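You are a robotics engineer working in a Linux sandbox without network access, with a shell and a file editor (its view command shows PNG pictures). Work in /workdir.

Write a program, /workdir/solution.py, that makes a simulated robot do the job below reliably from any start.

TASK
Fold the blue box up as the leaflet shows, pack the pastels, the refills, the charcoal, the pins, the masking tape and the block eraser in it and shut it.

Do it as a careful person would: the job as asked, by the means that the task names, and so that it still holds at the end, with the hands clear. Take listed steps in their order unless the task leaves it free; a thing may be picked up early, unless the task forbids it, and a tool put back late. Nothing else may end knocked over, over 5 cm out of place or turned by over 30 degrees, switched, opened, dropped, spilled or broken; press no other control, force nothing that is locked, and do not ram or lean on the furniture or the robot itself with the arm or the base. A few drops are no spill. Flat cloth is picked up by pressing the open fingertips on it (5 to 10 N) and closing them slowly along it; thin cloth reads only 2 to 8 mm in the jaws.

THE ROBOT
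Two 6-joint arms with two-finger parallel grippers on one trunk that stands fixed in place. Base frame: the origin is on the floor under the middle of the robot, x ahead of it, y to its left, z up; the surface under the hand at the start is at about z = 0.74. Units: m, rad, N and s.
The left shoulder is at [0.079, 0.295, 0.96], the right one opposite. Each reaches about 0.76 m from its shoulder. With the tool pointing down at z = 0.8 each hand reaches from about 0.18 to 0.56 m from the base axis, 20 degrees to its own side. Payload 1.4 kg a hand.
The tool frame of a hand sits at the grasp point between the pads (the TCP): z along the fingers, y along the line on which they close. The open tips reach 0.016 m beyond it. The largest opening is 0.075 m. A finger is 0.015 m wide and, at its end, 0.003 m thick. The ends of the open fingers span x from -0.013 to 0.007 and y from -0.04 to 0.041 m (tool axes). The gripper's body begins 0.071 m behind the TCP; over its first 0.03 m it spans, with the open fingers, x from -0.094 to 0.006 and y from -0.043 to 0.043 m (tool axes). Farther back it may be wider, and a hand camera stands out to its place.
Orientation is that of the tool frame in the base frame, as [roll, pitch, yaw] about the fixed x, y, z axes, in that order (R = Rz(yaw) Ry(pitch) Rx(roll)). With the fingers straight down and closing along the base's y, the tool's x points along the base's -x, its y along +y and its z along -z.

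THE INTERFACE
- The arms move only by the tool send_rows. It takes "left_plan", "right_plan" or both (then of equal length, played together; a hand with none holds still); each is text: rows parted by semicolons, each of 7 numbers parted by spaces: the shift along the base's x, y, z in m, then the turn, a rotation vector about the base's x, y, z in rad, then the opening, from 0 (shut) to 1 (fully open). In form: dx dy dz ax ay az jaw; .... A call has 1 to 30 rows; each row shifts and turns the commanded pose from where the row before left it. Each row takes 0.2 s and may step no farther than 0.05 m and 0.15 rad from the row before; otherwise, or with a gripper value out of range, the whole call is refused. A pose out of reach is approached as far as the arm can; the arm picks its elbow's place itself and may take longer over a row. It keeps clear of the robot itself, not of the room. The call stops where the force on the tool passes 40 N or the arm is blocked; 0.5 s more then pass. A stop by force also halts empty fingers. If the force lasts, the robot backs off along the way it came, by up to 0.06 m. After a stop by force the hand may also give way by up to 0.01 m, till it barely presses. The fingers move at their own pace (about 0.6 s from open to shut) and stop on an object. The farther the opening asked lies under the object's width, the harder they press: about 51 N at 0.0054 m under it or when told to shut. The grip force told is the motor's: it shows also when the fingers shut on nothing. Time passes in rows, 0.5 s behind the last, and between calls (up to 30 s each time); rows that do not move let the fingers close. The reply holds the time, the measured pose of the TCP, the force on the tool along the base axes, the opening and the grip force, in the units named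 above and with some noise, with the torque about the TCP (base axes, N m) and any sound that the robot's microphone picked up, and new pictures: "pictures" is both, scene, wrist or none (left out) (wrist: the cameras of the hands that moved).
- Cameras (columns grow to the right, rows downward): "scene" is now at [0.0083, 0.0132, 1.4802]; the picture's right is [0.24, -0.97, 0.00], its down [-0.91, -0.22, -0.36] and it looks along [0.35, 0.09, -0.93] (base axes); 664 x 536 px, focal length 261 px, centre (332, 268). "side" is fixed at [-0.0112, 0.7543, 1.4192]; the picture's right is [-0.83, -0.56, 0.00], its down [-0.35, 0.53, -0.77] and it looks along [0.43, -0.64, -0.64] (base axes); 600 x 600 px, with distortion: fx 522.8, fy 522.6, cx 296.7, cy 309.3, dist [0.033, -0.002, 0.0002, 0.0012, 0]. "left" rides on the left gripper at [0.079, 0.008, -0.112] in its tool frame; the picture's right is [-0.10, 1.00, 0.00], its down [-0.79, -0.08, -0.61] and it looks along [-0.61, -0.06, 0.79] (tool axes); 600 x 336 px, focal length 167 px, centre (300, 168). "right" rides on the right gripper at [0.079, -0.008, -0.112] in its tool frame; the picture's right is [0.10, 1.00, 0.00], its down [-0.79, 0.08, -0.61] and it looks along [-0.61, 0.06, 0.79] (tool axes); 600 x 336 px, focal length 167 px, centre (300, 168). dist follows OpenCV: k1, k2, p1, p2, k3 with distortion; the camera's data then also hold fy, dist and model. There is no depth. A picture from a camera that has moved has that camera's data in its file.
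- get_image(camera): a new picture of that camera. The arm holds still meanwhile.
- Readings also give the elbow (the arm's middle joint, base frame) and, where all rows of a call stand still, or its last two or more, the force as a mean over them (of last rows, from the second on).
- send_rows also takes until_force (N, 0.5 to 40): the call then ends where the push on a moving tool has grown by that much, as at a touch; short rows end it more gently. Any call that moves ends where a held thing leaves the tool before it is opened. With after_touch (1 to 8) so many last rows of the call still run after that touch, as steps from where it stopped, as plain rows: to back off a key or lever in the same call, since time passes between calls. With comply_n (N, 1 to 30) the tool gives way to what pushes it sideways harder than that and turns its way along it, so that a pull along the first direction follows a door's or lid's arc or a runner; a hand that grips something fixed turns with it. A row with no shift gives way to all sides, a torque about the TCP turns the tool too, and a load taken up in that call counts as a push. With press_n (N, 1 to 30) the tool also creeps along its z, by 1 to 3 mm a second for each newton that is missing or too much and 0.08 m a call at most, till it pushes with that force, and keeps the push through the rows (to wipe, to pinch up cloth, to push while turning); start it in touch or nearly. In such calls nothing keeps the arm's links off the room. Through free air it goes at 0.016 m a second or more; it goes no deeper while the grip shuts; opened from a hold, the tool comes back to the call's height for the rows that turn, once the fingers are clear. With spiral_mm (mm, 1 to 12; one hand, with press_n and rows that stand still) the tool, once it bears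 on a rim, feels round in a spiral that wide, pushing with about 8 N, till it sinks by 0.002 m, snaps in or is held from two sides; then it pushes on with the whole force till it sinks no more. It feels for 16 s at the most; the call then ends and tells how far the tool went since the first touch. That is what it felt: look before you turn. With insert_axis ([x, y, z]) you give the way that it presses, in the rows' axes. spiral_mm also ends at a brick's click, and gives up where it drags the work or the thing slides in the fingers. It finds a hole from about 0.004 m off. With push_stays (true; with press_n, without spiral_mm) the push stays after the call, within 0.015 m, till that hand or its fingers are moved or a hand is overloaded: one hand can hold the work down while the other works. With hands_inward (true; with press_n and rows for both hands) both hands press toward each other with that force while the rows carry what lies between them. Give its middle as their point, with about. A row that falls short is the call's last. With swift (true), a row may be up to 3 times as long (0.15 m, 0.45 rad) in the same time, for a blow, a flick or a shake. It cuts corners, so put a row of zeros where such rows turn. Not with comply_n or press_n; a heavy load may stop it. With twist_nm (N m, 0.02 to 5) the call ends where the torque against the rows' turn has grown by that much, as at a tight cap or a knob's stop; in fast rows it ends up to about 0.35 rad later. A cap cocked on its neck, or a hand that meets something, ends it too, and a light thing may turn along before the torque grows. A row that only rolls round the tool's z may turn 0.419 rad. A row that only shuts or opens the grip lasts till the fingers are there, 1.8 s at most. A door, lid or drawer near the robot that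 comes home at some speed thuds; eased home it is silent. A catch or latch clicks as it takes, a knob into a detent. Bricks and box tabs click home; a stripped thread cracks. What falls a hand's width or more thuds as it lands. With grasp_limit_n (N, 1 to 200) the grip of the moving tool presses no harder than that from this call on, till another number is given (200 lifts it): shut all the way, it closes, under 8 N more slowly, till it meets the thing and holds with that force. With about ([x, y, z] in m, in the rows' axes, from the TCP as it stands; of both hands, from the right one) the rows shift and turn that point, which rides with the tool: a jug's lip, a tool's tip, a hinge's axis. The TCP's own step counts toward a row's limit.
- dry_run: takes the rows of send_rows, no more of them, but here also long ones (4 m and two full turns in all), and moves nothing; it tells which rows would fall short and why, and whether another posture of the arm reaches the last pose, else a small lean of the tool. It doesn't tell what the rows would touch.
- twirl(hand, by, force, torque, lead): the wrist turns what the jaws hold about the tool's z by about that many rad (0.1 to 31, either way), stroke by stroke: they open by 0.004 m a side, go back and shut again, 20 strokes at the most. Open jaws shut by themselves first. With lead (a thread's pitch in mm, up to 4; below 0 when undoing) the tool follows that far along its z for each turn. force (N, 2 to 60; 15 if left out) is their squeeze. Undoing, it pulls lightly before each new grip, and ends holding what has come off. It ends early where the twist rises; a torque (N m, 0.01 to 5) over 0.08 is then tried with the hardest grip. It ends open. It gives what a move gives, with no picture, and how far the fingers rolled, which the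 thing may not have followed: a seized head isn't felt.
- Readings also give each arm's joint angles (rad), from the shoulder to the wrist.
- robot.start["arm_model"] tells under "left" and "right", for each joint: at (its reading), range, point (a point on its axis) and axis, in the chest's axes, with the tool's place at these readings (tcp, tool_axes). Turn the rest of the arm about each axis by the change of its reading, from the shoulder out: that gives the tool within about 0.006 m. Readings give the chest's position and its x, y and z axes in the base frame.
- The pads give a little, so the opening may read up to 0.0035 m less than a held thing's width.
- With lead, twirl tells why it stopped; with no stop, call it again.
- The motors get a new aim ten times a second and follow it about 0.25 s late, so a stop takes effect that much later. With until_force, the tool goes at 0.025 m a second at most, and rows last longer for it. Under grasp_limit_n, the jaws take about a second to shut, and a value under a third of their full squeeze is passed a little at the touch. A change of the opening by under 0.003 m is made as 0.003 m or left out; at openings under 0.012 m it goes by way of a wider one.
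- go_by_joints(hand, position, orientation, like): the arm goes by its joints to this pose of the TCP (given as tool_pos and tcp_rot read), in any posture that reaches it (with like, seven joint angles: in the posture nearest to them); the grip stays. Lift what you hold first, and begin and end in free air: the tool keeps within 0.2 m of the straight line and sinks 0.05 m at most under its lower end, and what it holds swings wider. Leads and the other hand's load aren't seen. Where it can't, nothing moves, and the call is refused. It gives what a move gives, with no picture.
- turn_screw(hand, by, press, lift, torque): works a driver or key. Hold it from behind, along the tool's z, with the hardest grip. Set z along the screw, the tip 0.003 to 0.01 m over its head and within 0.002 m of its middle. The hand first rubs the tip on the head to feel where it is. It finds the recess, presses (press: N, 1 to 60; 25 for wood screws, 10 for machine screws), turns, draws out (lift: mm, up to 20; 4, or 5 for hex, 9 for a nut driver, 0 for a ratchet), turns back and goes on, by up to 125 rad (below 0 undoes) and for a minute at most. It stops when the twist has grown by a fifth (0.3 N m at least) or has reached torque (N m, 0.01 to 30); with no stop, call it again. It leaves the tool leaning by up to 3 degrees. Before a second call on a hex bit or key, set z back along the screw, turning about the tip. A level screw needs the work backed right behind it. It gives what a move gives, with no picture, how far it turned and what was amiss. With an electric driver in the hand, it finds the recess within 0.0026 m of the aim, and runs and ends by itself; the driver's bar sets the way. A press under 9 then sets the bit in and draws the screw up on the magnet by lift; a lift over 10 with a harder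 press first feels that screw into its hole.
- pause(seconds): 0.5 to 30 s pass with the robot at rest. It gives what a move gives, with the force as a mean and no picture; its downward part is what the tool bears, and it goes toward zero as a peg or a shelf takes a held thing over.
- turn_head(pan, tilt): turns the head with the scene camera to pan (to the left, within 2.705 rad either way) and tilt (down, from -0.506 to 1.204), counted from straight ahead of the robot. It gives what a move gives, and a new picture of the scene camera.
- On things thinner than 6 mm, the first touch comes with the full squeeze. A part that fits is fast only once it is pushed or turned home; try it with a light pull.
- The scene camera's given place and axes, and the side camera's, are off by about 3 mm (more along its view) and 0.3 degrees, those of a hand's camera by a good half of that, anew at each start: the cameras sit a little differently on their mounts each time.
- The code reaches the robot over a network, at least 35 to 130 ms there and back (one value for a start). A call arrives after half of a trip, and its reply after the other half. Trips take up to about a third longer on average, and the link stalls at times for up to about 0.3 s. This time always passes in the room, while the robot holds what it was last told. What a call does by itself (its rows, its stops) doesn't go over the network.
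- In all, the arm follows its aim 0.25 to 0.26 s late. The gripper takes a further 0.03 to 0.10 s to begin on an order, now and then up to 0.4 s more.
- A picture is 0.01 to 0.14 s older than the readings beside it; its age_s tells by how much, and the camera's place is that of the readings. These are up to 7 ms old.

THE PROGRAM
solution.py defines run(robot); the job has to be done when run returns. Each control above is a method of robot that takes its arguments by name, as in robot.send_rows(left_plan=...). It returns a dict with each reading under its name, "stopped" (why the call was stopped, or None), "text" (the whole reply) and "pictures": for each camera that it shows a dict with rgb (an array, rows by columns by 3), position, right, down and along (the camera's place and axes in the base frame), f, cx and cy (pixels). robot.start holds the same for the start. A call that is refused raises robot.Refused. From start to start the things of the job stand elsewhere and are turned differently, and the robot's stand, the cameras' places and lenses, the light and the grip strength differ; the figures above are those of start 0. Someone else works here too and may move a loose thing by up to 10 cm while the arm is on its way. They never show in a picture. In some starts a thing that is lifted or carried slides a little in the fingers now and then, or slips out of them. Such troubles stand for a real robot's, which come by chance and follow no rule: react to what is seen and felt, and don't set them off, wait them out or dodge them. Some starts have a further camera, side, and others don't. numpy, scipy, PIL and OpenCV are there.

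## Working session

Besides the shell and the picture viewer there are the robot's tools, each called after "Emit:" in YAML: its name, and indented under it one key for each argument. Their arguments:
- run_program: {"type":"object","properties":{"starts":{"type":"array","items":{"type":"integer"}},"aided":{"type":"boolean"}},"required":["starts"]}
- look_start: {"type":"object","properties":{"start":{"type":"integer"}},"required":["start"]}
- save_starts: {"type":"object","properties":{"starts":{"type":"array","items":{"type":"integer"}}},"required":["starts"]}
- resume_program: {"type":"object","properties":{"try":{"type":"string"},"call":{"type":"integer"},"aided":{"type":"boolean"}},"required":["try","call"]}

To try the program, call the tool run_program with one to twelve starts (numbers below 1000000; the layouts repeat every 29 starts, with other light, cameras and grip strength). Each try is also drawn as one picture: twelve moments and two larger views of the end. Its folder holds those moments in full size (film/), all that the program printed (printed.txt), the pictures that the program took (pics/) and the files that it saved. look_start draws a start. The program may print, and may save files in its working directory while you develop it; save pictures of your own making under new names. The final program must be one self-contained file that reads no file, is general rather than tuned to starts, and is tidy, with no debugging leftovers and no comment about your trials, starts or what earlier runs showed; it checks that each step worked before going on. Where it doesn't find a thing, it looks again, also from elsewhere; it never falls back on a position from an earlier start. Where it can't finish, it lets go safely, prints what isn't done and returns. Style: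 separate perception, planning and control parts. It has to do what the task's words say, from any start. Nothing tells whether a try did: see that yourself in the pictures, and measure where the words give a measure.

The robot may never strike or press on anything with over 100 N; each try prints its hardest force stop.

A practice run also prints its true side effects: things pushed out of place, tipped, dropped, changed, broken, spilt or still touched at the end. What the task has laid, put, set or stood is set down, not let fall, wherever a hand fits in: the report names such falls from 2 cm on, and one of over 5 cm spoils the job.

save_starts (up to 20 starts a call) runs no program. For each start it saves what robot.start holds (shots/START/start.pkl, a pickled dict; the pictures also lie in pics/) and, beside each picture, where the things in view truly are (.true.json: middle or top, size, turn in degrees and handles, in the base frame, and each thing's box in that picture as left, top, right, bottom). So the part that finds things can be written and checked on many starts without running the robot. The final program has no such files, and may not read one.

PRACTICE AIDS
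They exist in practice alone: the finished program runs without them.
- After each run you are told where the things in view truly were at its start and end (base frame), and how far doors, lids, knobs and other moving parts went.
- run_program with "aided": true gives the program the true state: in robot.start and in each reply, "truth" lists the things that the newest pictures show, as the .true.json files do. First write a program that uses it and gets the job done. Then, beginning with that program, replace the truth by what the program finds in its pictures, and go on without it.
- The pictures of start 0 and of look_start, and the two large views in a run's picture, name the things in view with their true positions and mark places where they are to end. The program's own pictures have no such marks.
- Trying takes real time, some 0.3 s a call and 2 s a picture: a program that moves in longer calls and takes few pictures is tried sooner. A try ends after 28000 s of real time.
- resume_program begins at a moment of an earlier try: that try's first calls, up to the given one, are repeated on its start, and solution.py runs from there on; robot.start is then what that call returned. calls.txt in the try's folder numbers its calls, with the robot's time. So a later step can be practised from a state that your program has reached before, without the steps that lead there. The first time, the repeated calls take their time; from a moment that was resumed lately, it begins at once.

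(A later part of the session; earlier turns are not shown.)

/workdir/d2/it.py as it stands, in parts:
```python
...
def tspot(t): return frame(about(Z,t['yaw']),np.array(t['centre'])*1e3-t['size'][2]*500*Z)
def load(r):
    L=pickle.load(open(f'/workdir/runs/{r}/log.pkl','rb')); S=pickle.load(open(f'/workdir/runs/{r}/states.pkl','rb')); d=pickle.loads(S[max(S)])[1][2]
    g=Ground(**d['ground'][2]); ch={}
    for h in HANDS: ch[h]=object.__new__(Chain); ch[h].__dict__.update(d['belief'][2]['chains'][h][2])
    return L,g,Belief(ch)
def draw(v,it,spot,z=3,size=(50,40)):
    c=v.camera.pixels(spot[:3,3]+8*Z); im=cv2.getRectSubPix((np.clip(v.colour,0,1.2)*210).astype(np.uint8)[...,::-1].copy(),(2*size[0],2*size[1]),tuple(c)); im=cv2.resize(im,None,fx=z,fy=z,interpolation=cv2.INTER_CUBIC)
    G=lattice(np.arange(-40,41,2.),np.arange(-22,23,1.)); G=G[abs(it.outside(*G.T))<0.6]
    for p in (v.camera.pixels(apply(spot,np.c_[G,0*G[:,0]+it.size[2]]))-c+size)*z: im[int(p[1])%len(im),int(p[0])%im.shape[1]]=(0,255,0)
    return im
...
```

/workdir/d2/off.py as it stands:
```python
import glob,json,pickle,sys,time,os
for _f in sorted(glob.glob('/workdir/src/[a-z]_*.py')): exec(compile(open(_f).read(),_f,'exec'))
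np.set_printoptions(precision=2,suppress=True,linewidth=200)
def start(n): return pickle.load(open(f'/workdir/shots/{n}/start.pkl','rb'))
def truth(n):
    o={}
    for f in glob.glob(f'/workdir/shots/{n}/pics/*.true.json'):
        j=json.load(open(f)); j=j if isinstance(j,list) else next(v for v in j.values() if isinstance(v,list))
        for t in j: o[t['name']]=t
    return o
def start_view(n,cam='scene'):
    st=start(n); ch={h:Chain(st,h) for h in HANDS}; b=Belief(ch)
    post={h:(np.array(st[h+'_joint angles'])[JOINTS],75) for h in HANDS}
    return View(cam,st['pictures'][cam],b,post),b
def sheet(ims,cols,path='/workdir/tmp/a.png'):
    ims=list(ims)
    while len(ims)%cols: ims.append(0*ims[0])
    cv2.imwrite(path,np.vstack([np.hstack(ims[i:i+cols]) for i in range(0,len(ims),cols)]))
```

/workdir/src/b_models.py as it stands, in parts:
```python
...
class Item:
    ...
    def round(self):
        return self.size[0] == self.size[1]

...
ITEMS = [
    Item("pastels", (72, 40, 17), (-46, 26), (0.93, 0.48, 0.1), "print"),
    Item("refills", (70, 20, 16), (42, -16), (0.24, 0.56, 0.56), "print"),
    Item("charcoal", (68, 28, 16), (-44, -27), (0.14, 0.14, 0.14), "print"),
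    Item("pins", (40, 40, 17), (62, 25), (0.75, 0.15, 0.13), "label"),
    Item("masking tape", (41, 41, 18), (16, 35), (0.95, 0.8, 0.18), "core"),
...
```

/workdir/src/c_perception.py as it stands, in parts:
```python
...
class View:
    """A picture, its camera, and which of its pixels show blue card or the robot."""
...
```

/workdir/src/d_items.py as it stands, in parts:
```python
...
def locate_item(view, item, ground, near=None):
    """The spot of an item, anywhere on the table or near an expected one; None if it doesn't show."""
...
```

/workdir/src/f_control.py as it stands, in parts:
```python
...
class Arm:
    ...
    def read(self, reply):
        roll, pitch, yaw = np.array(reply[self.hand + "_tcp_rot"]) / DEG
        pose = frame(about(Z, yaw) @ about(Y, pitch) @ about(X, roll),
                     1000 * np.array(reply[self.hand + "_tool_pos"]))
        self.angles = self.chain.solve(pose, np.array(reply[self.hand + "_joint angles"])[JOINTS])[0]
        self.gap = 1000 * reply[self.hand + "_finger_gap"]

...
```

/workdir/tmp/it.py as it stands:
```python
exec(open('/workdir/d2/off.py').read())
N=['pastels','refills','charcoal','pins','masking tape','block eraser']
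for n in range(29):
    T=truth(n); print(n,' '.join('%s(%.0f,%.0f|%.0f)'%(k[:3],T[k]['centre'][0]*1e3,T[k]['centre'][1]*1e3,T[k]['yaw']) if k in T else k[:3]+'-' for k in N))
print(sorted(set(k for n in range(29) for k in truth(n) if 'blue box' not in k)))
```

```bash
cd /workdir && cat src/k_job.py && cat d2/hooks.py
```

```text
# ======================================================================================
# The job
# ======================================================================================

def attempt(cell, ranges, skill, *arguments):
    """Try a skill; then, with the hands off, see how the creases that it moves have come to rest."""
    ran_through = True
    try:
        skill(cell, *arguments)
        cell.unhold()
    except Trouble as trouble:
        ran_through = False
        cell.let_go()
        if isinstance(trouble, Lost):
            cell.find_box(ranges=ranges)
    try:
        cell.measure(ranges)
    except Trouble:
        cell.let_go()
    return ran_through


def lift_panel(cell, name, enough=12):
    for _ in range(7):
        if cell.box.angles[name] >= enough:
            return True
        attempt(cell, {name: (0, 48, 8)}, pinch_up, name)
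    return cell.box.angles[name] >= 0.75 * enough


def raise_panel(cell, name, peak, seconds, wanted, enough):
    """Bend a panel so far that it comes to rest at about the wanted angle."""
    for _ in range(4):
        if not lift_panel(cell, name):
            return False
        attempt(cell, {name: (0, 110, 10)}, sweep_over, name, peak, seconds)
        angle = cell.box.angles[name]
        if angle >= enough:
            return True
        if angle > wanted - 25:
            peak = min(peak + (wanted - angle) / 0.6, 166)
    return cell.box.angles[name] >= enough - 6


def fold_ear(cell, name, peak, wanted, enough):
    for _ in range(5):
        attempt(cell, {name: (-10, 110, 10)}, turn_ear, name, peak)
        angle = cell.box.angles[name]
        if angle >= enough:
            return True
        if angle > wanted - 25:
            peak = min(peak + (wanted - angle) / 0.6, 170)
    return angle >= enough - 4


def lock_front_wall(cell):
    ranges = dict(zip(STRIP, [(0, 90, 15), (9, 81, 36), (8, 98, 18)]))
    for _ in range(5):
        if not is_raised(strip_angles(cell)):
            lift_panel(cell, "inner", 17)
        if attempt(cell, ranges, crack_strip):
            attempt(cell, ranges, tuck_strip)
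        if is_locked(cell.box.angles):
            break
    else:
        return False
    cell.belief.expect_angles(dict(zip(STRIP, (89.5, 80, 99))), 1)
    for offset in (0, -45, 45):
        if cell.rig.clicks < 2:
            attempt(cell, {"front": (30, 90, 15)}, press_wall_top, offset)
    return is_locked(cell.box.angles)


def pack(cell, item):
    for _ in range(6):
        if item not in cell.packed and not cell.find_items(item):
            return False
        try:
            stow(cell, item)
            if item in cell.packed and is_stowed(item, cell.packed[item]):
                return True
        except Trouble as trouble:
            cell.let_go()
            cell.note(item, None)
            if isinstance(trouble, Lost):
                cell.find_box()
    return item in cell.packed


def raise_back_wall(cell):
    ranges = {"back": (0, 60, 10), "lid": (0, 30, 15)}
    for _ in range(6):
        attempt(cell, ranges, lift_lid if cell.box.angles["back"] < 15 else push_lid_up)
        if cell.box.angles["back"] >= 33:
            return True
    return False


def shut_box(cell):
    ranges = {"back": (30, 90, 15), "lid": (0, 96, 12)}
    for _ in range(5):
        attempt(cell, ranges, close_lid)
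        if cell.box.angles["back"] + cell.box.angles["lid"] > 172:
            return True
    return False


STEPS = [
    *((f"raise the {side} side wall", raise_panel, side, 149, 5, 87, 83) for side in SIDES),
    ("lift the inner wall", lift_panel, "inner", 17),
    *((f"turn in the {side} front ear", fold_ear, f"{side} front ear", 146, 84, 74) for side in SIDES),
    *((f"turn in the {side} back ear", fold_ear, f"{side} back ear", 157, 91, 87) for side in SIDES),
    ("lock the front wall", lock_front_wall),
    *((f"fold the {side} lid wing", raise_panel, f"{side} wing", 152, 5, 89, 85) for side in SIDES),
    ("fold the lid flap", raise_panel, "flap", 136, 0, 66, 56),
    *((f"pack the {item.name}", pack, item) for item in ITEMS),
    ("raise the back wall", raise_back_wall),
    ("shut the lid", shut_box)]


def run(robot):
    cell, left = Workcell(robot), list(STEPS)
    try:
        cell.get_ready()
        while left and left[0][1](cell, *left[0][2:]):
            del left[0]
        cell.park(*HANDS)
    except (Trouble, Unfinished) as reason:
        print("Stopped:", reason)
        cell.let_go()
    print("Not done: " + "; ".join(step[0] for step in left) if left else "The box is packed and shut.")


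# ---- development hooks
import pickle as _pk, time as _tm, traceback as _tb
_TN={'near':'left side','far':'right side','front':'front wall','top':'wall top','inner':'inner wall','back':'back wall','lid':'lid','flap':'lid flap'}
for _n,_m in(('near','left'),('far','right')): _TN.update({_n+' front ear':_m+' front ear',_n+' back ear':_m+' back ear',_n+' wing':_m+' lid wing'})
_S=dict(n=0,t=0,truth={},log=[],seen={},line=[],cell=None)
def _ab(n): return ''.join(w[0] for w in n.split()) if ' ' in n else n[:3]
def _say(*a):
    with open('trace.txt','a') as f: print('#%d'%_S['n'],*a,file=f)
_call=Rig.call
def call(s,control,**a):
    r=_call(s,control,**a); _S['n']+=1; _S['t']=r.get('time_s',_S['t']); _S['F']={h:r[h+'_ft_force'] for h in HANDS} if 'left_ft_force' in r else _S.get('F')
    if r.get('truth'): _S['truth']={t['name']:t for t in r['truth']}
    if r.get('heard'): _say('HEARD',r['heard'])
    if r.get('stopped'): _say('STOP',_where(),r['stopped'][:100])
    if any('out of reach' in k for k in r): _say('SHORT',_where(),[(k,r[k]) for k in r if 'out of reach' in k],len(str(a.get('left_plan') or a.get('right_plan')).split(';')),'rows; apart %.0f'%apart(*(arm_balls(s.belief.chains[h],*s.postures()[h]) for h in HANDS)),[s.arms[h].angles.round(3).tolist() for h in HANDS])
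    return r
Rig.call=call
def _where():
    fr=[f for f in _tb.extract_stack() if f.name in _SK]; return '%s:%d'%(fr[-1].name,fr[-1].lineno) if fr else ''
_SK='drag slide pinch_up sweep_over turn_ear crack_strip tuck_strip press_wall_top hold_front_wall lift_lid push_lid_up close_lid prepare measure get_ready let_go unhold fetch stow pack find_items'.split()
def _tru(n): return _S['truth'].get('blue box '+_TN[n],{}).get('now')
def _cmp(cell,names):
    b=cell.box; t=_S['truth'].get('blue box'); o='box %.0f,%.0f,%.0f'%(b.x,b.y,b.yaw)
    if t: o+=' (err %.1f,%.1f,%.1f%s)'%(b.x-t['centre'][0]*1e3,b.y-t['centre'][1]*1e3,wrap(b.yaw-t['yaw'],180),' tilt %d'%t['tilt'] if t.get('tilt') else '')
    for n in CREASES:
        x=_tru(n)
        if n in names or x is not None and abs(x-b.angles[n])>5: o+=' %s%s=%.0f'%('' if n in names else '!',_ab(n),b.angles[n])+('' if x is None else '/%.0f'%x)
    return o
_view=Workcell.view
def view(s,name):
    pic=s.rig.call('get_image',camera=name)['pictures'][name]; v=View(name,pic,s.belief,s.rig.postures()); v.rec=dict(name=name,pic=pic,post=s.rig.postures(),n=_S['n'],truth=_S['truth'],tag=_where(),mean=s.belief.mean.copy()); _S['log'].append(v.rec); return v
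Workcell.view=view
_obs=Workcell.observe
def observe(s,views,**o):
    pre=(s.belief.mean.copy(),s.belief.cover.astype(np.float64)); fit=_obs(s,views,**o); R=o.get('ranges') or {}
    views[-1].rec.update(pre=pre,opts=o,count=len(views),fit=fit.values,post_mean=s.belief.mean.copy())
    _say('  see',_where(),'+'.join(v.name[0] for v in views),'%d/%d'%(fit.found.sum(),len(fit.found)),_cmp(s,R),' '.join('s%.2f'%fit.support(n) for n in R)); return fit
Workcell.observe=observe
_arr=Planner.arrange
def arrange(s,ways,*a,**k):
    p=_arr(s,ways,*a,**k); w=p.way
    _say(type(ways[0]).__name__,getattr(ways[0],'name',''),'room %.0f'%p.room,w and ' '.join('%s=%s'%(k,v if k=='hand' else round(float(v))) for k,v in vars(w).items() if k in('hand','offset','sense','tilt','first','roll','peak','turn','cost')),w and hasattr(w,'grasp') and 'grasp %.0f t%.0f r%.0f s%.0f'%(w.grasp.turn,w.grasp.tilt,w.grasp.roll,w.grasp.spare) or '','' if not p.hold else 'hold %.0f,%.0f'%tuple(apply(p.hold.pose,TIP_CORNER)[:2]),'' if not p.grip else '-> %.0f,%.0f,%.0f by %s'%(p.box.x,p.box.y,p.box.yaw,type(p.grip).__name__)); return p
Planner.arrange=arrange
def _dump(o):
    if type(o).__name__ in('Workcell','Rig','Arm','Chain','Belief','Ground','Camera','Box'): return('@',type(o).__name__,_dump({k:v for k,v in o.__dict__.items() if k!='robot'}))
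    if type(o).__name__=='Waypoint': return('@w',tuple(o))
    if isinstance(o,dict): return{('@i'+k.name if isinstance(k,Item) else k):_dump(v) for k,v in o.items()}
    if type(o) in(list,tuple): return type(o)(_dump(v) for v in o)
    return o
def _load(o):
    if isinstance(o,tuple) and o and isinstance(o[0],str) and o[0]=='@w': return Waypoint(*o[1])
    if isinstance(o,tuple) and o and isinstance(o[0],str) and o[0]=='@': x=object.__new__(globals()[o[1]]); x.__dict__.update(_load(o[2])); return x
    if isinstance(o,dict): return{({'@i'+i.name:i for i in ITEMS}.get(k,k)):_load(v) for k,v in o.items()}
    if type(o) in(list,tuple): return type(o)(_load(v) for v in o)
    return o
_STATES={}
def _mark(cell): _STATES[_S['n']]=_pk.dumps((_S['step'],_dump(cell)))
_att=attempt
def attempt(cell,ranges,skill,*a):
    _mark(cell); n0=_S['n']
    def wrapped(cell,*a):
        try: skill(cell,*a)
        except Trouble as e: _say('TROUBLE',type(e).__name__,str(e)[:80]); _S['line'].append('[%s %s]'%(type(e).__name__,str(e)[:60])); raise
    r=_att(cell,ranges,wrapped,*a)
    _say('=> @%d'%n0,skill.__name__,a,_cmp(cell,ranges))
    _S['line'].append(skill.__name__[:2]+':'+','.join('%.0f'%cell.box.angles[n]+('' if _tru(n) is None or abs(_tru(n)-cell.box.angles[n])<3 else '/%.0f'%_tru(n)) for n in ranges))
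    if AID: cell.belief.expect_angles({n:_tru(n) for n in CREASES if _tru(n) is not None and abs(_tru(n)-cell.box.angles[n])>4},1.5)
    return r
_go=Rig.move
def move(s,paths,**o):
    try: _go(s,paths,**o)
    finally:
        w=_where(); cell=_S['cell']; F=_S['F']
        if w.split(':')[0] in WATCH:
            for cam in CAMS:
                cam={'w':list(paths)[0],'o':OTHER[list(paths)[0]]}.get(cam,cam); _S['log'].append(dict(name=cam,pic=s.call('get_image',camera=cam)['pictures'][cam],n=_S['n'],truth=_S['truth'],tag=w,watch=1))
            t=_S['truth']; b=t.get('blue box'); to=invert(cell.box.pose); out=''
            for h in paths:
                a=s.arms[h]; out+=' |%s '%h[0]+' '.join('%.0f,%.0f,%.1f'%tuple(apply(to@s.tool(h),[-1.5,k*a.gap/2,16.5])) for k in((1,-1) if a.gap>2 else (0,)))+' g%.1f'%a.gap+' F%.0f,%.0f,%.0f'%tuple(F[h])
            if b: out+=' |box %.0f,%.0f,%.0f y%.0f t%.0f'%(*np.array(b['centre'])*1e3,b['yaw'],b.get('tilt',0))
            ch={n:_tru(n) for n in CREASES if _tru(n) is not None and abs(_tru(n)-_S['seen'].get(n,0))>0.9}; _S['seen'].update(ch)
            _say('    ',w,out,' '.join('%s=%.0f'%(_ab(n),x) for n,x in ch.items()))
Rig.move=move
_ls=Arm.learn_sag
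def learn_sag(s,t):
    _S.setdefault('sag',[]).append((s.hand,_S['n'],_where(),s.angles.copy(),s.commanded.copy(),s.expected.copy(),s.aimed.copy(),s.sag.copy(),s.wanted.copy(),s.wrench.copy())); _ls(s,t)
Arm.learn_sag=learn_sag
AID=False; WATCH=(); CAMS=('w',); RESUME=None; UNTIL=99; SKIP=()
def run(robot):
    t0=_tm.process_time(); first=0
    try:
        if RESUME:
            first,d=_pk.loads(_pk.load(open('/workdir/runs/%s/states.pkl'%RESUME[0],'rb'))[RESUME[1]]); cell=_S['cell']=_load(d); cell.rig.robot=robot; _S['n']=RESUME[1]
            for h in HANDS: cell.rig.arms[h].chain=cell.belief.chains[h]
            cell.rig.belief=cell.belief; cell.__dict__.setdefault('loose',{}); cell.__dict__.setdefault('packed',{})
            if len(RESUME)>2: first=RESUME[2]
        else: cell=_S['cell']=Workcell(robot); cell.get_ready()
        for k,st in enumerate(STEPS):
            if k<first or k>UNTIL or k in SKIP: continue
            _S['step']=k; _say('STEP',k,st[0]); _S['line'].append('| %d@%d'%(k,_S['n'])); _mark(cell)
            if not st[1](cell,*st[2:]): _S['line'].append('FAILED'); break
        else: _S['step']=min(UNTIL,k)+1; _mark(cell); _S['line'].append('| END@%d'%_S['n'])
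        cell.park(*HANDS)
    except (Trouble,Unfinished) as e: _S['line'].append('STOPPED %r'%e); cell.let_go()
    except Exception: print(_tb.format_exc()[-900:])
    finally:
        print(' '.join(_S['line']),'t=%.0f cpu=%.0f'%(_S['t'],_tm.process_time()-t0)); _pk.dump(_STATES,open('states.pkl','wb')); _pk.dump(_S['log'],open('log.pkl','wb')); _pk.dump(_S.get('sag'),open('sag.pkl','wb'))
_abt=Belief.absorb_touch
def absorb_touch(s,hand,angles,at,height):
    a=apply(s.tool_pose(hand,angles),at)[2]-height; _abt(s,hand,angles,at,height); _say('  touch',_where(),hand[0],'%.1f -> %.1f'%(a,apply(s.tool_pose(hand,angles),at)[2]-height),'mount',s.mean[s.PARTS[hand]][-6:-3].round(1),'F %.0f'%_S['F'][hand][2])
Belief.absorb_touch=absorb_touch

AID_ITEMS=False
def _spot(name):
    t=_S['truth'].get(name)
    return None if not t else frame(about(Z,t['yaw']),np.array(t['centre'])*1e3-t['size'][2]*500*Z)
_li=locate_item
def locate_item(view,item,*a,**k):
    got=_li(view,item,*a,**k); true=_spot(item.name); cell=_S['cell']; t=_S['truth'].get(item.name) or {}
    view.rec.setdefault('items',[]).append((item.name,[x for x in a if isinstance(x,np.ndarray)],got)); view.rec['box']=cell.belief.mean[Belief.BOX].copy()
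    if view.name!='scene' or item not in cell.loose or got is None or length(got[:2,3]-cell.loose[item][:2,3])>8:
        r=invert(cell.box.pose)@got if got is not None else None
        _say('  item',view.name[0],item.name,'none' if got is None else '%.0f,%.0f,%.0f y%.0f'%(*got[:3,3],heading(got[:2,0]))+(' in %.0f,%.0f y%.0f'%(*r[:2,3],wrap(heading(r[:2,0]),180)) if is_inside(r) else ''),'' if true is None else 'true %.0f,%.0f,%.0f y%.0f t%.0f'%(*true[:3,3],t['yaw'],t.get('tilt',0)))
    return true if AID_ITEMS else got
_stow=stow
def stow(cell,item):
    _mark(cell); n0=_S['n']
    try: _stow(cell,item)
    except Trouble as e: _say('TROUBLE',type(e).__name__,str(e)[:80]); _S['line'].append('[%s %s]'%(type(e).__name__,str(e)[:60])); raise
    s=cell.packed.get(item); o='out' if s is None else '%+.0f%+.0f y%.0f'%(*(s[:2,3]-item.slot),offset(item,s,item.home)[1])
    _say('=> @%d'%n0,'stow',item.name,o); _S['line'].append(item.name[:3]+':'+o)
```

```bash
cd /workdir && cat src/g_workcell.py && sed -n '/^def fetch/,$p' src/h_skills.py
```

```text
class Lost(Trouble):
    """The box is not where it was last seen."""


class Unfinished(Exception):
    """The job cannot go on."""


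class Workcell:
    """Ties looking, planning and moving together.  Its waypoints are in the box frame."""

    def __init__(self, robot):
        self.rig = Rig(robot)
        self.belief = self.rig.belief
        self.ground = None
        self.hand_cameras = {}      # in the tool frame, each with its pixels that the fingers leave free
        self.holds = {}             # the waypoint with which a hand holds the box
        self.loose = {}             # where the items outside the box were last seen, in the base frame
        self.packed = {}            # and those inside, in the box frame

    @property
    def box(self):
        return self.belief.box

    @property
    def planner(self):
        return Planner(self.belief, self.ground)

    def tool(self, hand):
        return invert(self.box.pose) @ self.rig.tool(hand)

    @property
    def spots(self):
        return {**{item: invert(self.box.pose) @ spot for item, spot in self.loose.items()}, **self.packed}

    # ---- moving

    def go(self, hand, *waypoints, **options):
        """A hand that holds the box meanwhile leans against what the other one pushes."""
        paths = {hand: [waypoint.on(self.box) for waypoint in waypoints]}
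        for holder, hold in self.holds.items():
            paths.setdefault(holder, [
                hold._replace(pose=self.rig.aim(holder), force=hold.force - waypoint.force * [0.8, 0.8, 0])
                for waypoint in paths[hand]])
        self.rig.move(paths, **options)

    def go_both(self, pairs, **options):
        self.rig.move({hand: [waypoint.on(self.box) for waypoint in path]
                       for hand, path in zip(HANDS, zip(*pairs))}, **options)

    def place(self, hand, *waypoints, **options):
        """Go through free air and come to rest right on the last waypoint."""
        self.go(hand, *waypoints, dwell=1, **options)
        self.rig.settle(hand)

    def touch(self, hand, waypoint):
        """Feel for the surface under a waypoint, which tells how high the fingertips truly are."""
        arm, height = self.rig.arms[hand], TABLE + apply(waypoint.pose, waypoint.at)[2]
        for _ in range(3):
            self.go(hand, waypoint.shifted(z=-5), step=5, dwell=1)
            short = apply(self.rig.tool(hand), waypoint.at)[2] - (height - 5)
            self.belief.absorb_touch(hand, arm.angles, waypoint.at, height - 0.25 * max(short, 0))
            arm.goal = None
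            if short > 2:
                break

    def shut(self, hand, waypoint, force):
        """The gap at which the fingers come to rest."""
        arm = self.rig.arms[hand]
        self.go(hand, waypoint, sudden=True, dwell=4, grasp_limit_n=force)
        before = np.inf
        while 12 < arm.gap < before - 0.7:
            before = arm.gap
            self.go(hand, waypoint, dwell=1)
        return arm.gap

    def release(self, hand, waypoint, *onward):
        least = min(self.rig.arms[hand].gap + 7, OPEN)
        self.go(hand, *(w.opened(max(w.gap, least)) for w in (waypoint,) * 3 + onward),
                sudden=True, grasp_limit_n=200)

    def travel(self, goals, **options):
        """To these waypoints, given in the base frame, by the joints."""
        self.rig.swing({hand: self.planner.route(hand, self.rig.postures(),
                                                 self.rig.readings_for(hand, goal.pose), goal.gap)
                        for hand, goal in goals.items()}, goals, **options)

    def park(self, *hands):
        for hand in hands:
            if length(difference(self.rig.tool(hand), PARKED[hand].pose)[:3]) > 40:
                self.travel({hand: PARKED[hand]})

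    def approach(self, hand, waypoint, **options):
        """Bring a hand near its work and see from there how the box lies."""
        if OTHER[hand] not in self.holds:
            self.park(OTHER[hand])
        self.travel({hand: waypoint.on(self.box)}, **options)
        self.look(hand)

    def hold(self, hand, waypoint):
        self.go(hand, waypoint, step=4)
        self.holds[hand] = waypoint.on(self.box)

    def hold_down(self, hand, waypoint):
        self.approach(hand, waypoint.shifted(z=HOVER))
        self.place(hand, waypoint.shifted(z=7))
        self.touch(hand, waypoint)
        self.hold(hand, waypoint)

    def unhold(self):
        for hand in list(self.holds):
            self.park(OTHER[hand])
            del self.holds[hand]
            here = self.rig.here(hand)
            here = here.opened(here.gap or 35)
            self.rig.move({hand: [here] * 3 + [here.shifted(z=8), here.shifted(z=HOVER - 7)]},
                          sudden=True, grasp_limit_n=200)

    def let_go(self):
        """Loosen the fingers and draw the hands out, wherever they are."""
        holders, self.holds = self.holds, {}
        for hand in sorted(HANDS, key=lambda hand: hand in holders):
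            for _ in range(3):
                here = self.rig.here(hand).opened(min(self.rig.arms[hand].gap + 18, OPEN))
                if here.pose[2, 3] > TABLE + 220:
                    break
                out = here.shifted(*(-40 * here.pose[:3, 2]))
                try:
                    self.rig.move({hand: [here] * 3 + [out, out.shifted(z=40)]},
                                  step=20, sudden=True, grasp_limit_n=200)
                    self.park(hand)
                    break
                except Trouble:
                    continue

    # ---- looking

    def view(self, name):
        picture = self.rig.call("get_image", camera=name)["pictures"][name]
        return View(name, picture, self.belief, self.rig.postures())

    def observe(self, views, **options):
        fit = observe_box(self.belief, views, **options)
        for arm in self.rig.arms.values():
            arm.goal = None
        return fit

    def look(self, hand, spread=3, **options):
        views = [self.view(hand)]
        self.belief.loosen(spread)
        if self.observe(views, **options).refuted:
            self.belief.loosen(12)
            if self.observe(views, reaches=(28, 16, 8, 3)).refuted:
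                raise Lost("the box is not where it was")
        return views[0]

    def find_box(self, swing=30, ranges=None):
        """Search the whole table with the head camera."""
        self.park(*HANDS)
        for pan in (0, 0.3, -0.3):
            self.rig.call("turn_head", pan=pan, tilt=1.1)
            view = self.view("scene")
            place = locate_box(view, self.box, self.box.yaw + np.arange(-swing, swing + 1, 3))
            if place:
                self.belief.expect_place(place, 8)
                self.observe([view], ranges=ranges)
                return view
        raise Unfinished("the box is nowhere to be seen")

    def measure(self, ranges):
        """Find the angles of some creases, and the place of the box, with the hands off it."""
        for search in (False, True):
            if search:
                self.find_box(ranges=ranges)
            views = []
            for _, hand, waypoint in self.planner.lookouts(ranges, self.hand_cameras):
                self.park(OTHER[hand])
                self.travel({hand: waypoint})
                views.append(self.view(hand))
                self.belief.loosen(5)
                fit = self.observe(views, ranges=ranges)
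                if fit.support() > 0.7 and all(fit.support(name) > 0.5 for name in ranges):
                    return
            if views and fit.support() > 0.6:
                return

    def note(self, item, spot):
        self.loose.pop(item, None)
        self.packed.pop(item, None)
        if spot is not None and is_inside(invert(self.box.pose) @ spot):
            self.packed[item] = invert(self.box.pose) @ spot
        elif spot is not None:
            self.loose[item] = spot

    def find_items(self, wanted):
        """Search the whole table with the head camera, till it shows the wanted item."""
        self.park(*HANDS)
        for pan in (0, 0.4, -0.4):
            self.rig.call("turn_head", pan=pan, tilt=1.1)
            view = self.view("scene")
            for item in ITEMS:
                if item == wanted or item not in self.spots:
                    self.note(item, locate_item(view, item, self.ground))
            if wanted in self.spots:
                return True
        return False

    def see_item(self, view, item):
        """Find an item near where it is expected."""
        self.note(item, locate_item(view, item, self.ground, self.box.pose @ self.spots[item]))
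        if item not in self.spots:
            raise Trouble(f"no sign of the {item.name}")
        return self.spots[item]

    def get_ready(self):
        """Find the blank and the free table, and learn how the hands lie off their readings."""
        self.rig.swing({hand: [self.rig.readings_for(hand, PARKED[hand].pose)] for hand in HANDS}, PARKED)
        self.belief.expect_place((450, -50, 0), 100)
        self.ground = survey_ground(self.find_box(swing=75), self.box)
        for number, (u, v, height, tilt, turn) in enumerate(
                [(-20, 132, 120, 15, 0), (-60, 108, 80, 30, 40), (10, 144, 70, 20, -35)]):
            goals = {}
            for hand in HANDS:
                point = apply(self.box.pose, [u, 40 + v * SIDE[hand], height])
                aimed = hand_at(point, self.belief.chains[hand].bearing(point), tilt).pose
                spun = twisted(np.r_[ZERO, aimed[:3, 2] * turn * SIDE[hand] * DEG], point) @ aimed
                goals[hand] = Waypoint(spun, OPEN)
            self.rig.swing({hand: [self.rig.readings_for(hand, goals[hand].pose)] for hand in HANDS}, goals)
            views = [self.view(hand) for hand in HANDS]
            for view in views:
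                angles = self.rig.arms[view.name].angles
                observe_fingers(self.belief, view, angles)
                mount = invert(self.belief.chains[view.name].forward(angles)[0]) @ view.told.pose
                self.hand_cameras.setdefault(view.name, (replace(view.told, pose=mount), view.free))
            self.observe(views, reaches=(8, 4) if number else (25, 15, 8, 4))

def fetch(cell, item):
    """Take an item up, and tell how to stow it."""
    for _ in range(4):
        ways = cell.planner.stows(item, cell.spots)
        if not ways:
            raise Trouble(f"no hand gets at the {item.name}")
        way = prepare(cell, ways)
        hand, grasp = way.hand, replace(way.grasp, spot=cell.spots[item])
        cell.park(OTHER[hand])
        cell.travel({hand: grasp.above().on(cell.box)})
        seen = cell.see_item(cell.view(hand), item)
        shift, turn = offset(item, seen, grasp.spot)
        if shift < 15 and turn < 15:
            break
    else:
        raise Trouble(f"no clear view of the {item.name}")
    grasp = replace(grasp, spot=seen)
    cell.place(hand, grasp.pose(grasp.spare).shifted(z=HOVER - 20), grasp.pose(grasp.spare).shifted(z=20))
    cell.go(hand, grasp.pose(grasp.spare), grasp.pose(4), step=8)
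    held = grasp.pose(4).opened(0)
    cell.go(hand, held, sudden=True, dwell=5, grasp_limit_n=15)
    if abs(cell.rig.arms[hand].gap - grasp.width) > 6:
        raise Trouble(f"the fingers have no proper hold of the {item.name}")
    cell.go(hand, held.shifted(z=HOVER), step=18, carrying=True)
    return way


def stow(cell, item):
    way = fetch(cell, item)
    hand = way.hand
    cell.approach(hand, way.pose(HOVER).opened(0), carrying=True)
    cell.place(hand, way.pose(HOVER - 15).opened(0), way.pose(24).opened(0), step=18, carrying=True)
    if cell.rig.arms[hand].gap < way.grasp.width - 6:
        raise Slipped(f"the fingers have lost the {item.name}")
    cell.go(hand, way.pose().opened(0), step=6, dwell=2)
    cell.release(hand, way.pose())
    cell.go(hand, way.pose(25), way.pose(HOVER - 12), way.pose(HOVER, OPEN), step=18, dwell=2)
    cell.note(item, cell.box.pose @ item.home)
    cell.see_item(cell.look(hand), item)
```

```bash
cd /workdir && grep -n -E "STEP 1[2]" -A22 runs/082_start33/trace.txt | cut -c1-200; echo; grep -n -E "STEP 14" -A22 runs/082_start43/trace.txt | cut -c1-200; cat d2/it.py
```

```text
18:#30 STEP 12 pack the refills
19-#33 Stow  room 20 hand=right cost=0 turn=0 tilt=0 grasp 0 t0 r0 s22  
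20-#35   item r refills 460,-477,745 y-86 true 463,-474,745 y-85 t0
21-#38 TROUBLE Trouble the fingers have no proper hold of the refills
22-#42   item s refills 490,-495,742 y-90 true 490,-488,747 y-88 t90
23-#42 Stow  room 20 hand=right cost=4 turn=0 tilt=0 grasp 0 t0 r4 s22  
24-#44   item r refills 486,-491,745 y-90 true 490,-488,747 y-88 t90
25-#52   see stow:2586 r 179/182 box 448,-205,-13 (err -6.7,-3.4,0.3) 
26-#57   see stow:2594 r 164/164 box 449,-205,-13 (err -6.4,-3.3,0.2) 
27-#57   item r refills none true 489,-228,745 y-13 t90
28-#57 TROUBLE Trouble no sign of the refills
29-#61   item s refills 721,27,745 y-110 true 489,-228,745 y-13 t90
30-#61 TROUBLE Trouble no hand gets at the refills
31-#63   item s refills 721,27,745 y-110 true 489,-228,745 y-13 t90
32-#63 TROUBLE Trouble no hand gets at the refills
33-#65   item s refills 721,27,745 y-110 true 489,-228,745 y-13 t90
34-#65 TROUBLE Trouble no hand gets at the refills
35-#67   item s refills 721,27,745 y-110 true 489,-228,745 y-13 t90
36-#67 TROUBLE Trouble no hand gets at the refills

32:#64 STEP 14 pack the pins
33-#67 Stow  room 20 hand=right cost=4 turn=60 tilt=30 grasp 0 t28 r0 s22  
34-#69   item r pins none true 464,-258,744 y-101 t0
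35-#69 TROUBLE Trouble no sign of the pins
36-#73   item s pins 460,-258,745 y0 true 464,-258,744 y-101 t0
37-#73 Stow  room 20 hand=right cost=4 turn=60 tilt=30 grasp 0 t28 r0 s22  
38-#75   item r pins none true 464,-258,744 y-101 t0
39-#75 TROUBLE Trouble no sign of the pins
40-#79   item s pins 460,-258,745 y0 true 464,-258,744 y-101 t0
41-#79 Stow  room 20 hand=right cost=4 turn=60 tilt=30 grasp 0 t28 r0 s22  
42-#81   item r pins none true 464,-258,744 y-101 t0
43-#81 TROUBLE Trouble no sign of the pins
44-#85   item s pins 460,-258,745 y0 true 464,-258,744 y-101 t0
45-#85 Stow  room 20 hand=right cost=4 turn=60 tilt=30 grasp 0 t28 r0 s22  
46-#87   item r pins none true 464,-258,744 y-101 t0
47-#87 TROUBLE Trouble no sign of the pins
48-#91   item s pins 460,-258,745 y0 true 464,-258,744 y-101 t0
49-#91 Stow  room 20 hand=right cost=4 turn=60 tilt=30 grasp 0 t28 r0 s22  
50-#93   item r pins none true 464,-258,744 y-101 t0
51-#93 TROUBLE Trouble no sign of the pins
52-#97   item s pins 460,-258,745 y0 true 464,-258,744 y-101 t0
53-#97 Stow  room 20 hand=right cost=4 turn=60 tilt=30 grasp 0 t28 r0 s22  
54-#99   item r pins none true 464,-258,744 y-101 t0
# it.py runs... : item finder on logged pictures
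exec(open('/workdir/d2/off.py').read())
def tspot(t): return frame(about(Z,t['yaw']),np.array(t['centre'])*1e3-t['size'][2]*500*Z)
def load(r):
    L=pickle.load(open(f'/workdir/runs/{r}/log.pkl','rb')); S=pickle.load(open(f'/workdir/runs/{r}/states.pkl','rb')); d=pickle.loads(S[max(S)])[1][2]
    g=Ground(**d['ground'][2]); ch={}
    for h in HANDS: ch[h]=object.__new__(Chain); ch[h].__dict__.update(d['belief'][2]['chains'][h][2])
    return L,g,Belief(ch)
def draw(v,it,spot,z=3,size=(50,40)):
    c=v.camera.pixels(spot[:3,3]+8*Z); im=cv2.getRectSubPix((np.clip(v.colour,0,1.2)*210).astype(np.uint8)[...,::-1].copy(),(2*size[0],2*size[1]),tuple(c)); im=cv2.resize(im,None,fx=z,fy=z,interpolation=cv2.INTER_CUBIC)
    G=lattice(np.arange(-40,41,2.),np.arange(-22,23,1.)); G=G[abs(it.outside(*G.T))<0.6]
    for p in (v.camera.pixels(apply(spot,np.c_[G,0*G[:,0]+it.size[2]]))-c+size)*z: im[int(p[1])%len(im),int(p[0])%im.shape[1]]=(0,255,0)
    return im
if __name__=='__main__':
  ims=[]; ST={}; SAID=set(); DONE=[]
  for r in sys.argv[2:]:
    L,g,b=load(r); first=True
    for x in L:
        if 'items' not in x: continue
        kind='scene' if x['name']=='scene' else x['tag'].split(':')[0]
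        if kind not in sys.argv[1]: continue
        b.mean=x.get('post_mean',x['mean']); v=View(x['name'],x['pic'],b,x['post'])
        for nm,near,_ in x['items']:
            if kind=='scene' and len([1 for k in DONE if k[:2]==(r,nm)])>=1: continue
            DONE.append((r,nm) if kind=='scene' else ()); it=next(i for i in ITEMS if i.name==nm); t=x['truth'].get(nm); t0=time.time()
            s=locate_item(v,it,g,*near); dt=time.time()-t0
            if not t: continue
            T=tspot(t); f=[(sc,sp) for sc,sp in v.fits if length(sp[:2,3]-T[:2,3])<18]; o=[sc for sc,sp in v.fits if length(sp[:2,3]-T[:2,3])>=18]
            sc,sp=max(f,key=lambda e:e[0],default=(0,None)); e=np.full(3,np.nan)
            if sp is not None:
                if kind=='stow': tb=x['truth']['blue box']; T=as_box(x['box']).pose@invert(frame(about(Z,tb['yaw']),(*np.array(tb['centre'][:2])*1e3,TABLE)))@T
                e=np.r_[sp[:2,3]-T[:2,3],0 if it.round else wrap(heading(sp[:2,0])-heading(T[:2,0]),180)]
                if kind!='scene': ims.append(draw(v,it,sp,2))
            ST.setdefault((kind,nm),[]).append([sc,max(o,default=0),*e,dt])
            if (sc<max(o,default=0)+0.1 or sc<0.35 or abs(e[2])>8) and (r,kind,nm) not in SAID: SAID.add((r,kind,nm)); print(r,x['n'],kind,nm,'%.2f other %.2f'%(sc,max(o,default=0)),e.round(1))
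  for k,a in sorted(ST.items()): a=np.array(a); print(k,len(a),'score min %.2f med %.2f other max %.2f'%(a[:,0].min(),np.median(a[:,0]),a[:,1].max()),'err rms',np.sqrt(np.nanmean(a[:,2:5]**2,0)).round(1),'max',np.nanmax(abs(a[:,2:5]),0).round(1),'%.2fs'%a[:,5].mean())
  if ims: sheet(ims[:42],7)
```

```bash
cd /workdir && sed -n 30,46p runs/082_start33/calls.txt | cut -c1-330; ls runs/082_start33; cat runs/082_start33/printed.txt | tail -20 | cut -c1-400; cat d2/off.py
```

```text
30 61.9 s get_image
31 65.9 s send_rows
32 67.0 s turn_head
33 67.0 s get_image
34 73.9 s send_rows
35 73.9 s get_image
36 76.0 s send_rows
37 77.8 s send_rows
38 80.5 s send_rows
39 83.1 s send_rows
40 87.7 s send_rows
41 88.7 s turn_head
42 88.8 s get_image
43 96.0 s send_rows
44 96.0 s get_image
45 98.1 s send_rows
46 99.1 s send_rows
calls.txt
film
film.png
log.pkl
pics
printed.txt
sag.pkl
solution.py
states.pkl
trace.txt
| 11@12 pas:-0+2 y1 | 12@30 [Trouble the fingers have no proper hold of the refills] [Trouble no sign of the refills] [Trouble no hand gets at the refills] [Trouble no hand gets at the refills] [Trouble no hand gets at the refills] [Trouble no hand gets at the refills] FAILED t=134 cpu=29
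import glob,json,pickle,sys,time,os
for _f in sorted(glob.glob('/workdir/src/[a-z]_*.py')): exec(compile(open(_f).read(),_f,'exec'))
np.set_printoptions(precision=2,suppress=True,linewidth=200)
def start(n): return pickle.load(open(f'/workdir/shots/{n}/start.pkl','rb'))
def truth(n):
    o={}
    for f in glob.glob(f'/workdir/shots/{n}/pics/*.true.json'):
        j=json.load(open(f)); j=j if isinstance(j,list) else next(v for v in j.values() if isinstance(v,list))
        for t in j: o[t['name']]=t
    return o
def start_view(n,cam='scene'):
    st=start(n); ch={h:Chain(st,h) for h in HANDS}; b=Belief(ch)
    post={h:(np.array(st[h+'_joint angles'])[JOINTS],75) for h in HANDS}
    return View(cam,st['pictures'][cam],b,post),b
def sheet(ims,cols,path='/workdir/tmp/a.png'):
    ims=list(ims)
    while len(ims)%cols: ims.append(0*ims[0])
    cv2.imwrite(path,np.vstack([np.hstack(ims[i:i+cols]) for i in range(0,len(ims),cols)]))
```

```bash
cd /workdir && export OMP_NUM_THREADS=1 OPENBLAS_NUM_THREADS=1; cat > tmp/q.py <<'E'
__name__='x'
exec(open('/workdir/d2/it.py').read())
ims=[]
for r,ns in (('082_start33',(35,42,44,57,61)),('082_start43',(69,)),):
    L,g,b=load(r)
    for x in L:
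        if x['n'] in ns and 'items' in x:
            b.mean=x.get('post_mean',x['mean']); v=View(x['name'],x['pic'],b,x['post'])
            nm='refills' if '33' in r else 'pins'; it=next(i for i in ITEMS if i.name==nm); T=tspot(x['truth'][nm])
            near=[a for n,a,_ in x['items'] if n==nm][0]
            locate_item(v,it,g,*near); print(r,x['n'],x['truth'][nm],[(round(float(s),2),p[:2,3].round()) for s,p in v.fits])
            ims.append(draw(v,it,T,4,(60,45)))
sheet(ims,3)
E
python3 -W ignore tmp/q.py
```

```text
082_start33 35 {'name': 'refills', 'centre': [0.463, -0.474, 0.753], 'size': [0.07, 0.02, 0.016], 'yaw': -85.0, 'tilt': 0, 'foot_top_z': [0.745, 0.761]} [(0.07, array([ 515., -371.])), (0.7, array([ 460., -477.]))]
082_start33 42 {'name': 'refills', 'centre': [0.49, -0.488, 0.755], 'size': [0.07, 0.02, 0.016], 'yaw': -88.0, 'tilt': 90, 'foot_top_z': [0.745, 0.765]} [(0.6, array([ 490., -495.])), (0.29, array([681., 196.])), (0.33, array([721.,  27.])), (0.6, array([ 488., -492.]))]
082_start33 44 {'name': 'refills', 'centre': [0.49, -0.488, 0.755], 'size': [0.07, 0.02, 0.016], 'yaw': -88.0, 'tilt': 90, 'foot_top_z': [0.745, 0.765]} [(0.43, array([ 486., -491.]))]
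082_start33 57 {'name': 'refills', 'centre': [0.489, -0.228, 0.753], 'size': [0.07, 0.02, 0.016], 'yaw': -13.0, 'tilt': 90, 'foot_top_z': [0.743, 0.763]} [(0.12, array([ 368., -374.])), (0.17, array([ 389., -363.])), (0.21, array([ 578., -236.])), (0.11, array([ 485., -233.]))]
082_start33 61 {'name': 'refills', 'centre': [0.489, -0.228, 0.753], 'size': [0.07, 0.02, 0.016], 'yaw': -13.0, 'tilt': 90, 'foot_top_z': [0.743, 0.763]} [(0.23, array([698.,  73.])), (0.23, array([695., 164.])), (0.29, array([680., 196.])), (0.33, array([721.,  27.]))]
082_start43 69 {'name': 'pins', 'centre': [0.464, -0.258, 0.753], 'size': [0.04, 0.04, 0.017], 'yaw': -101.0, 'tilt': 0, 'foot_top_z': [0.745, 0.762]} [(0.23, array([ 397., -319.])), (0.27, array([ 386., -190.])), (0.47, array([ 546., -259.])), (0.58, array([ 463., -258.]))]
```

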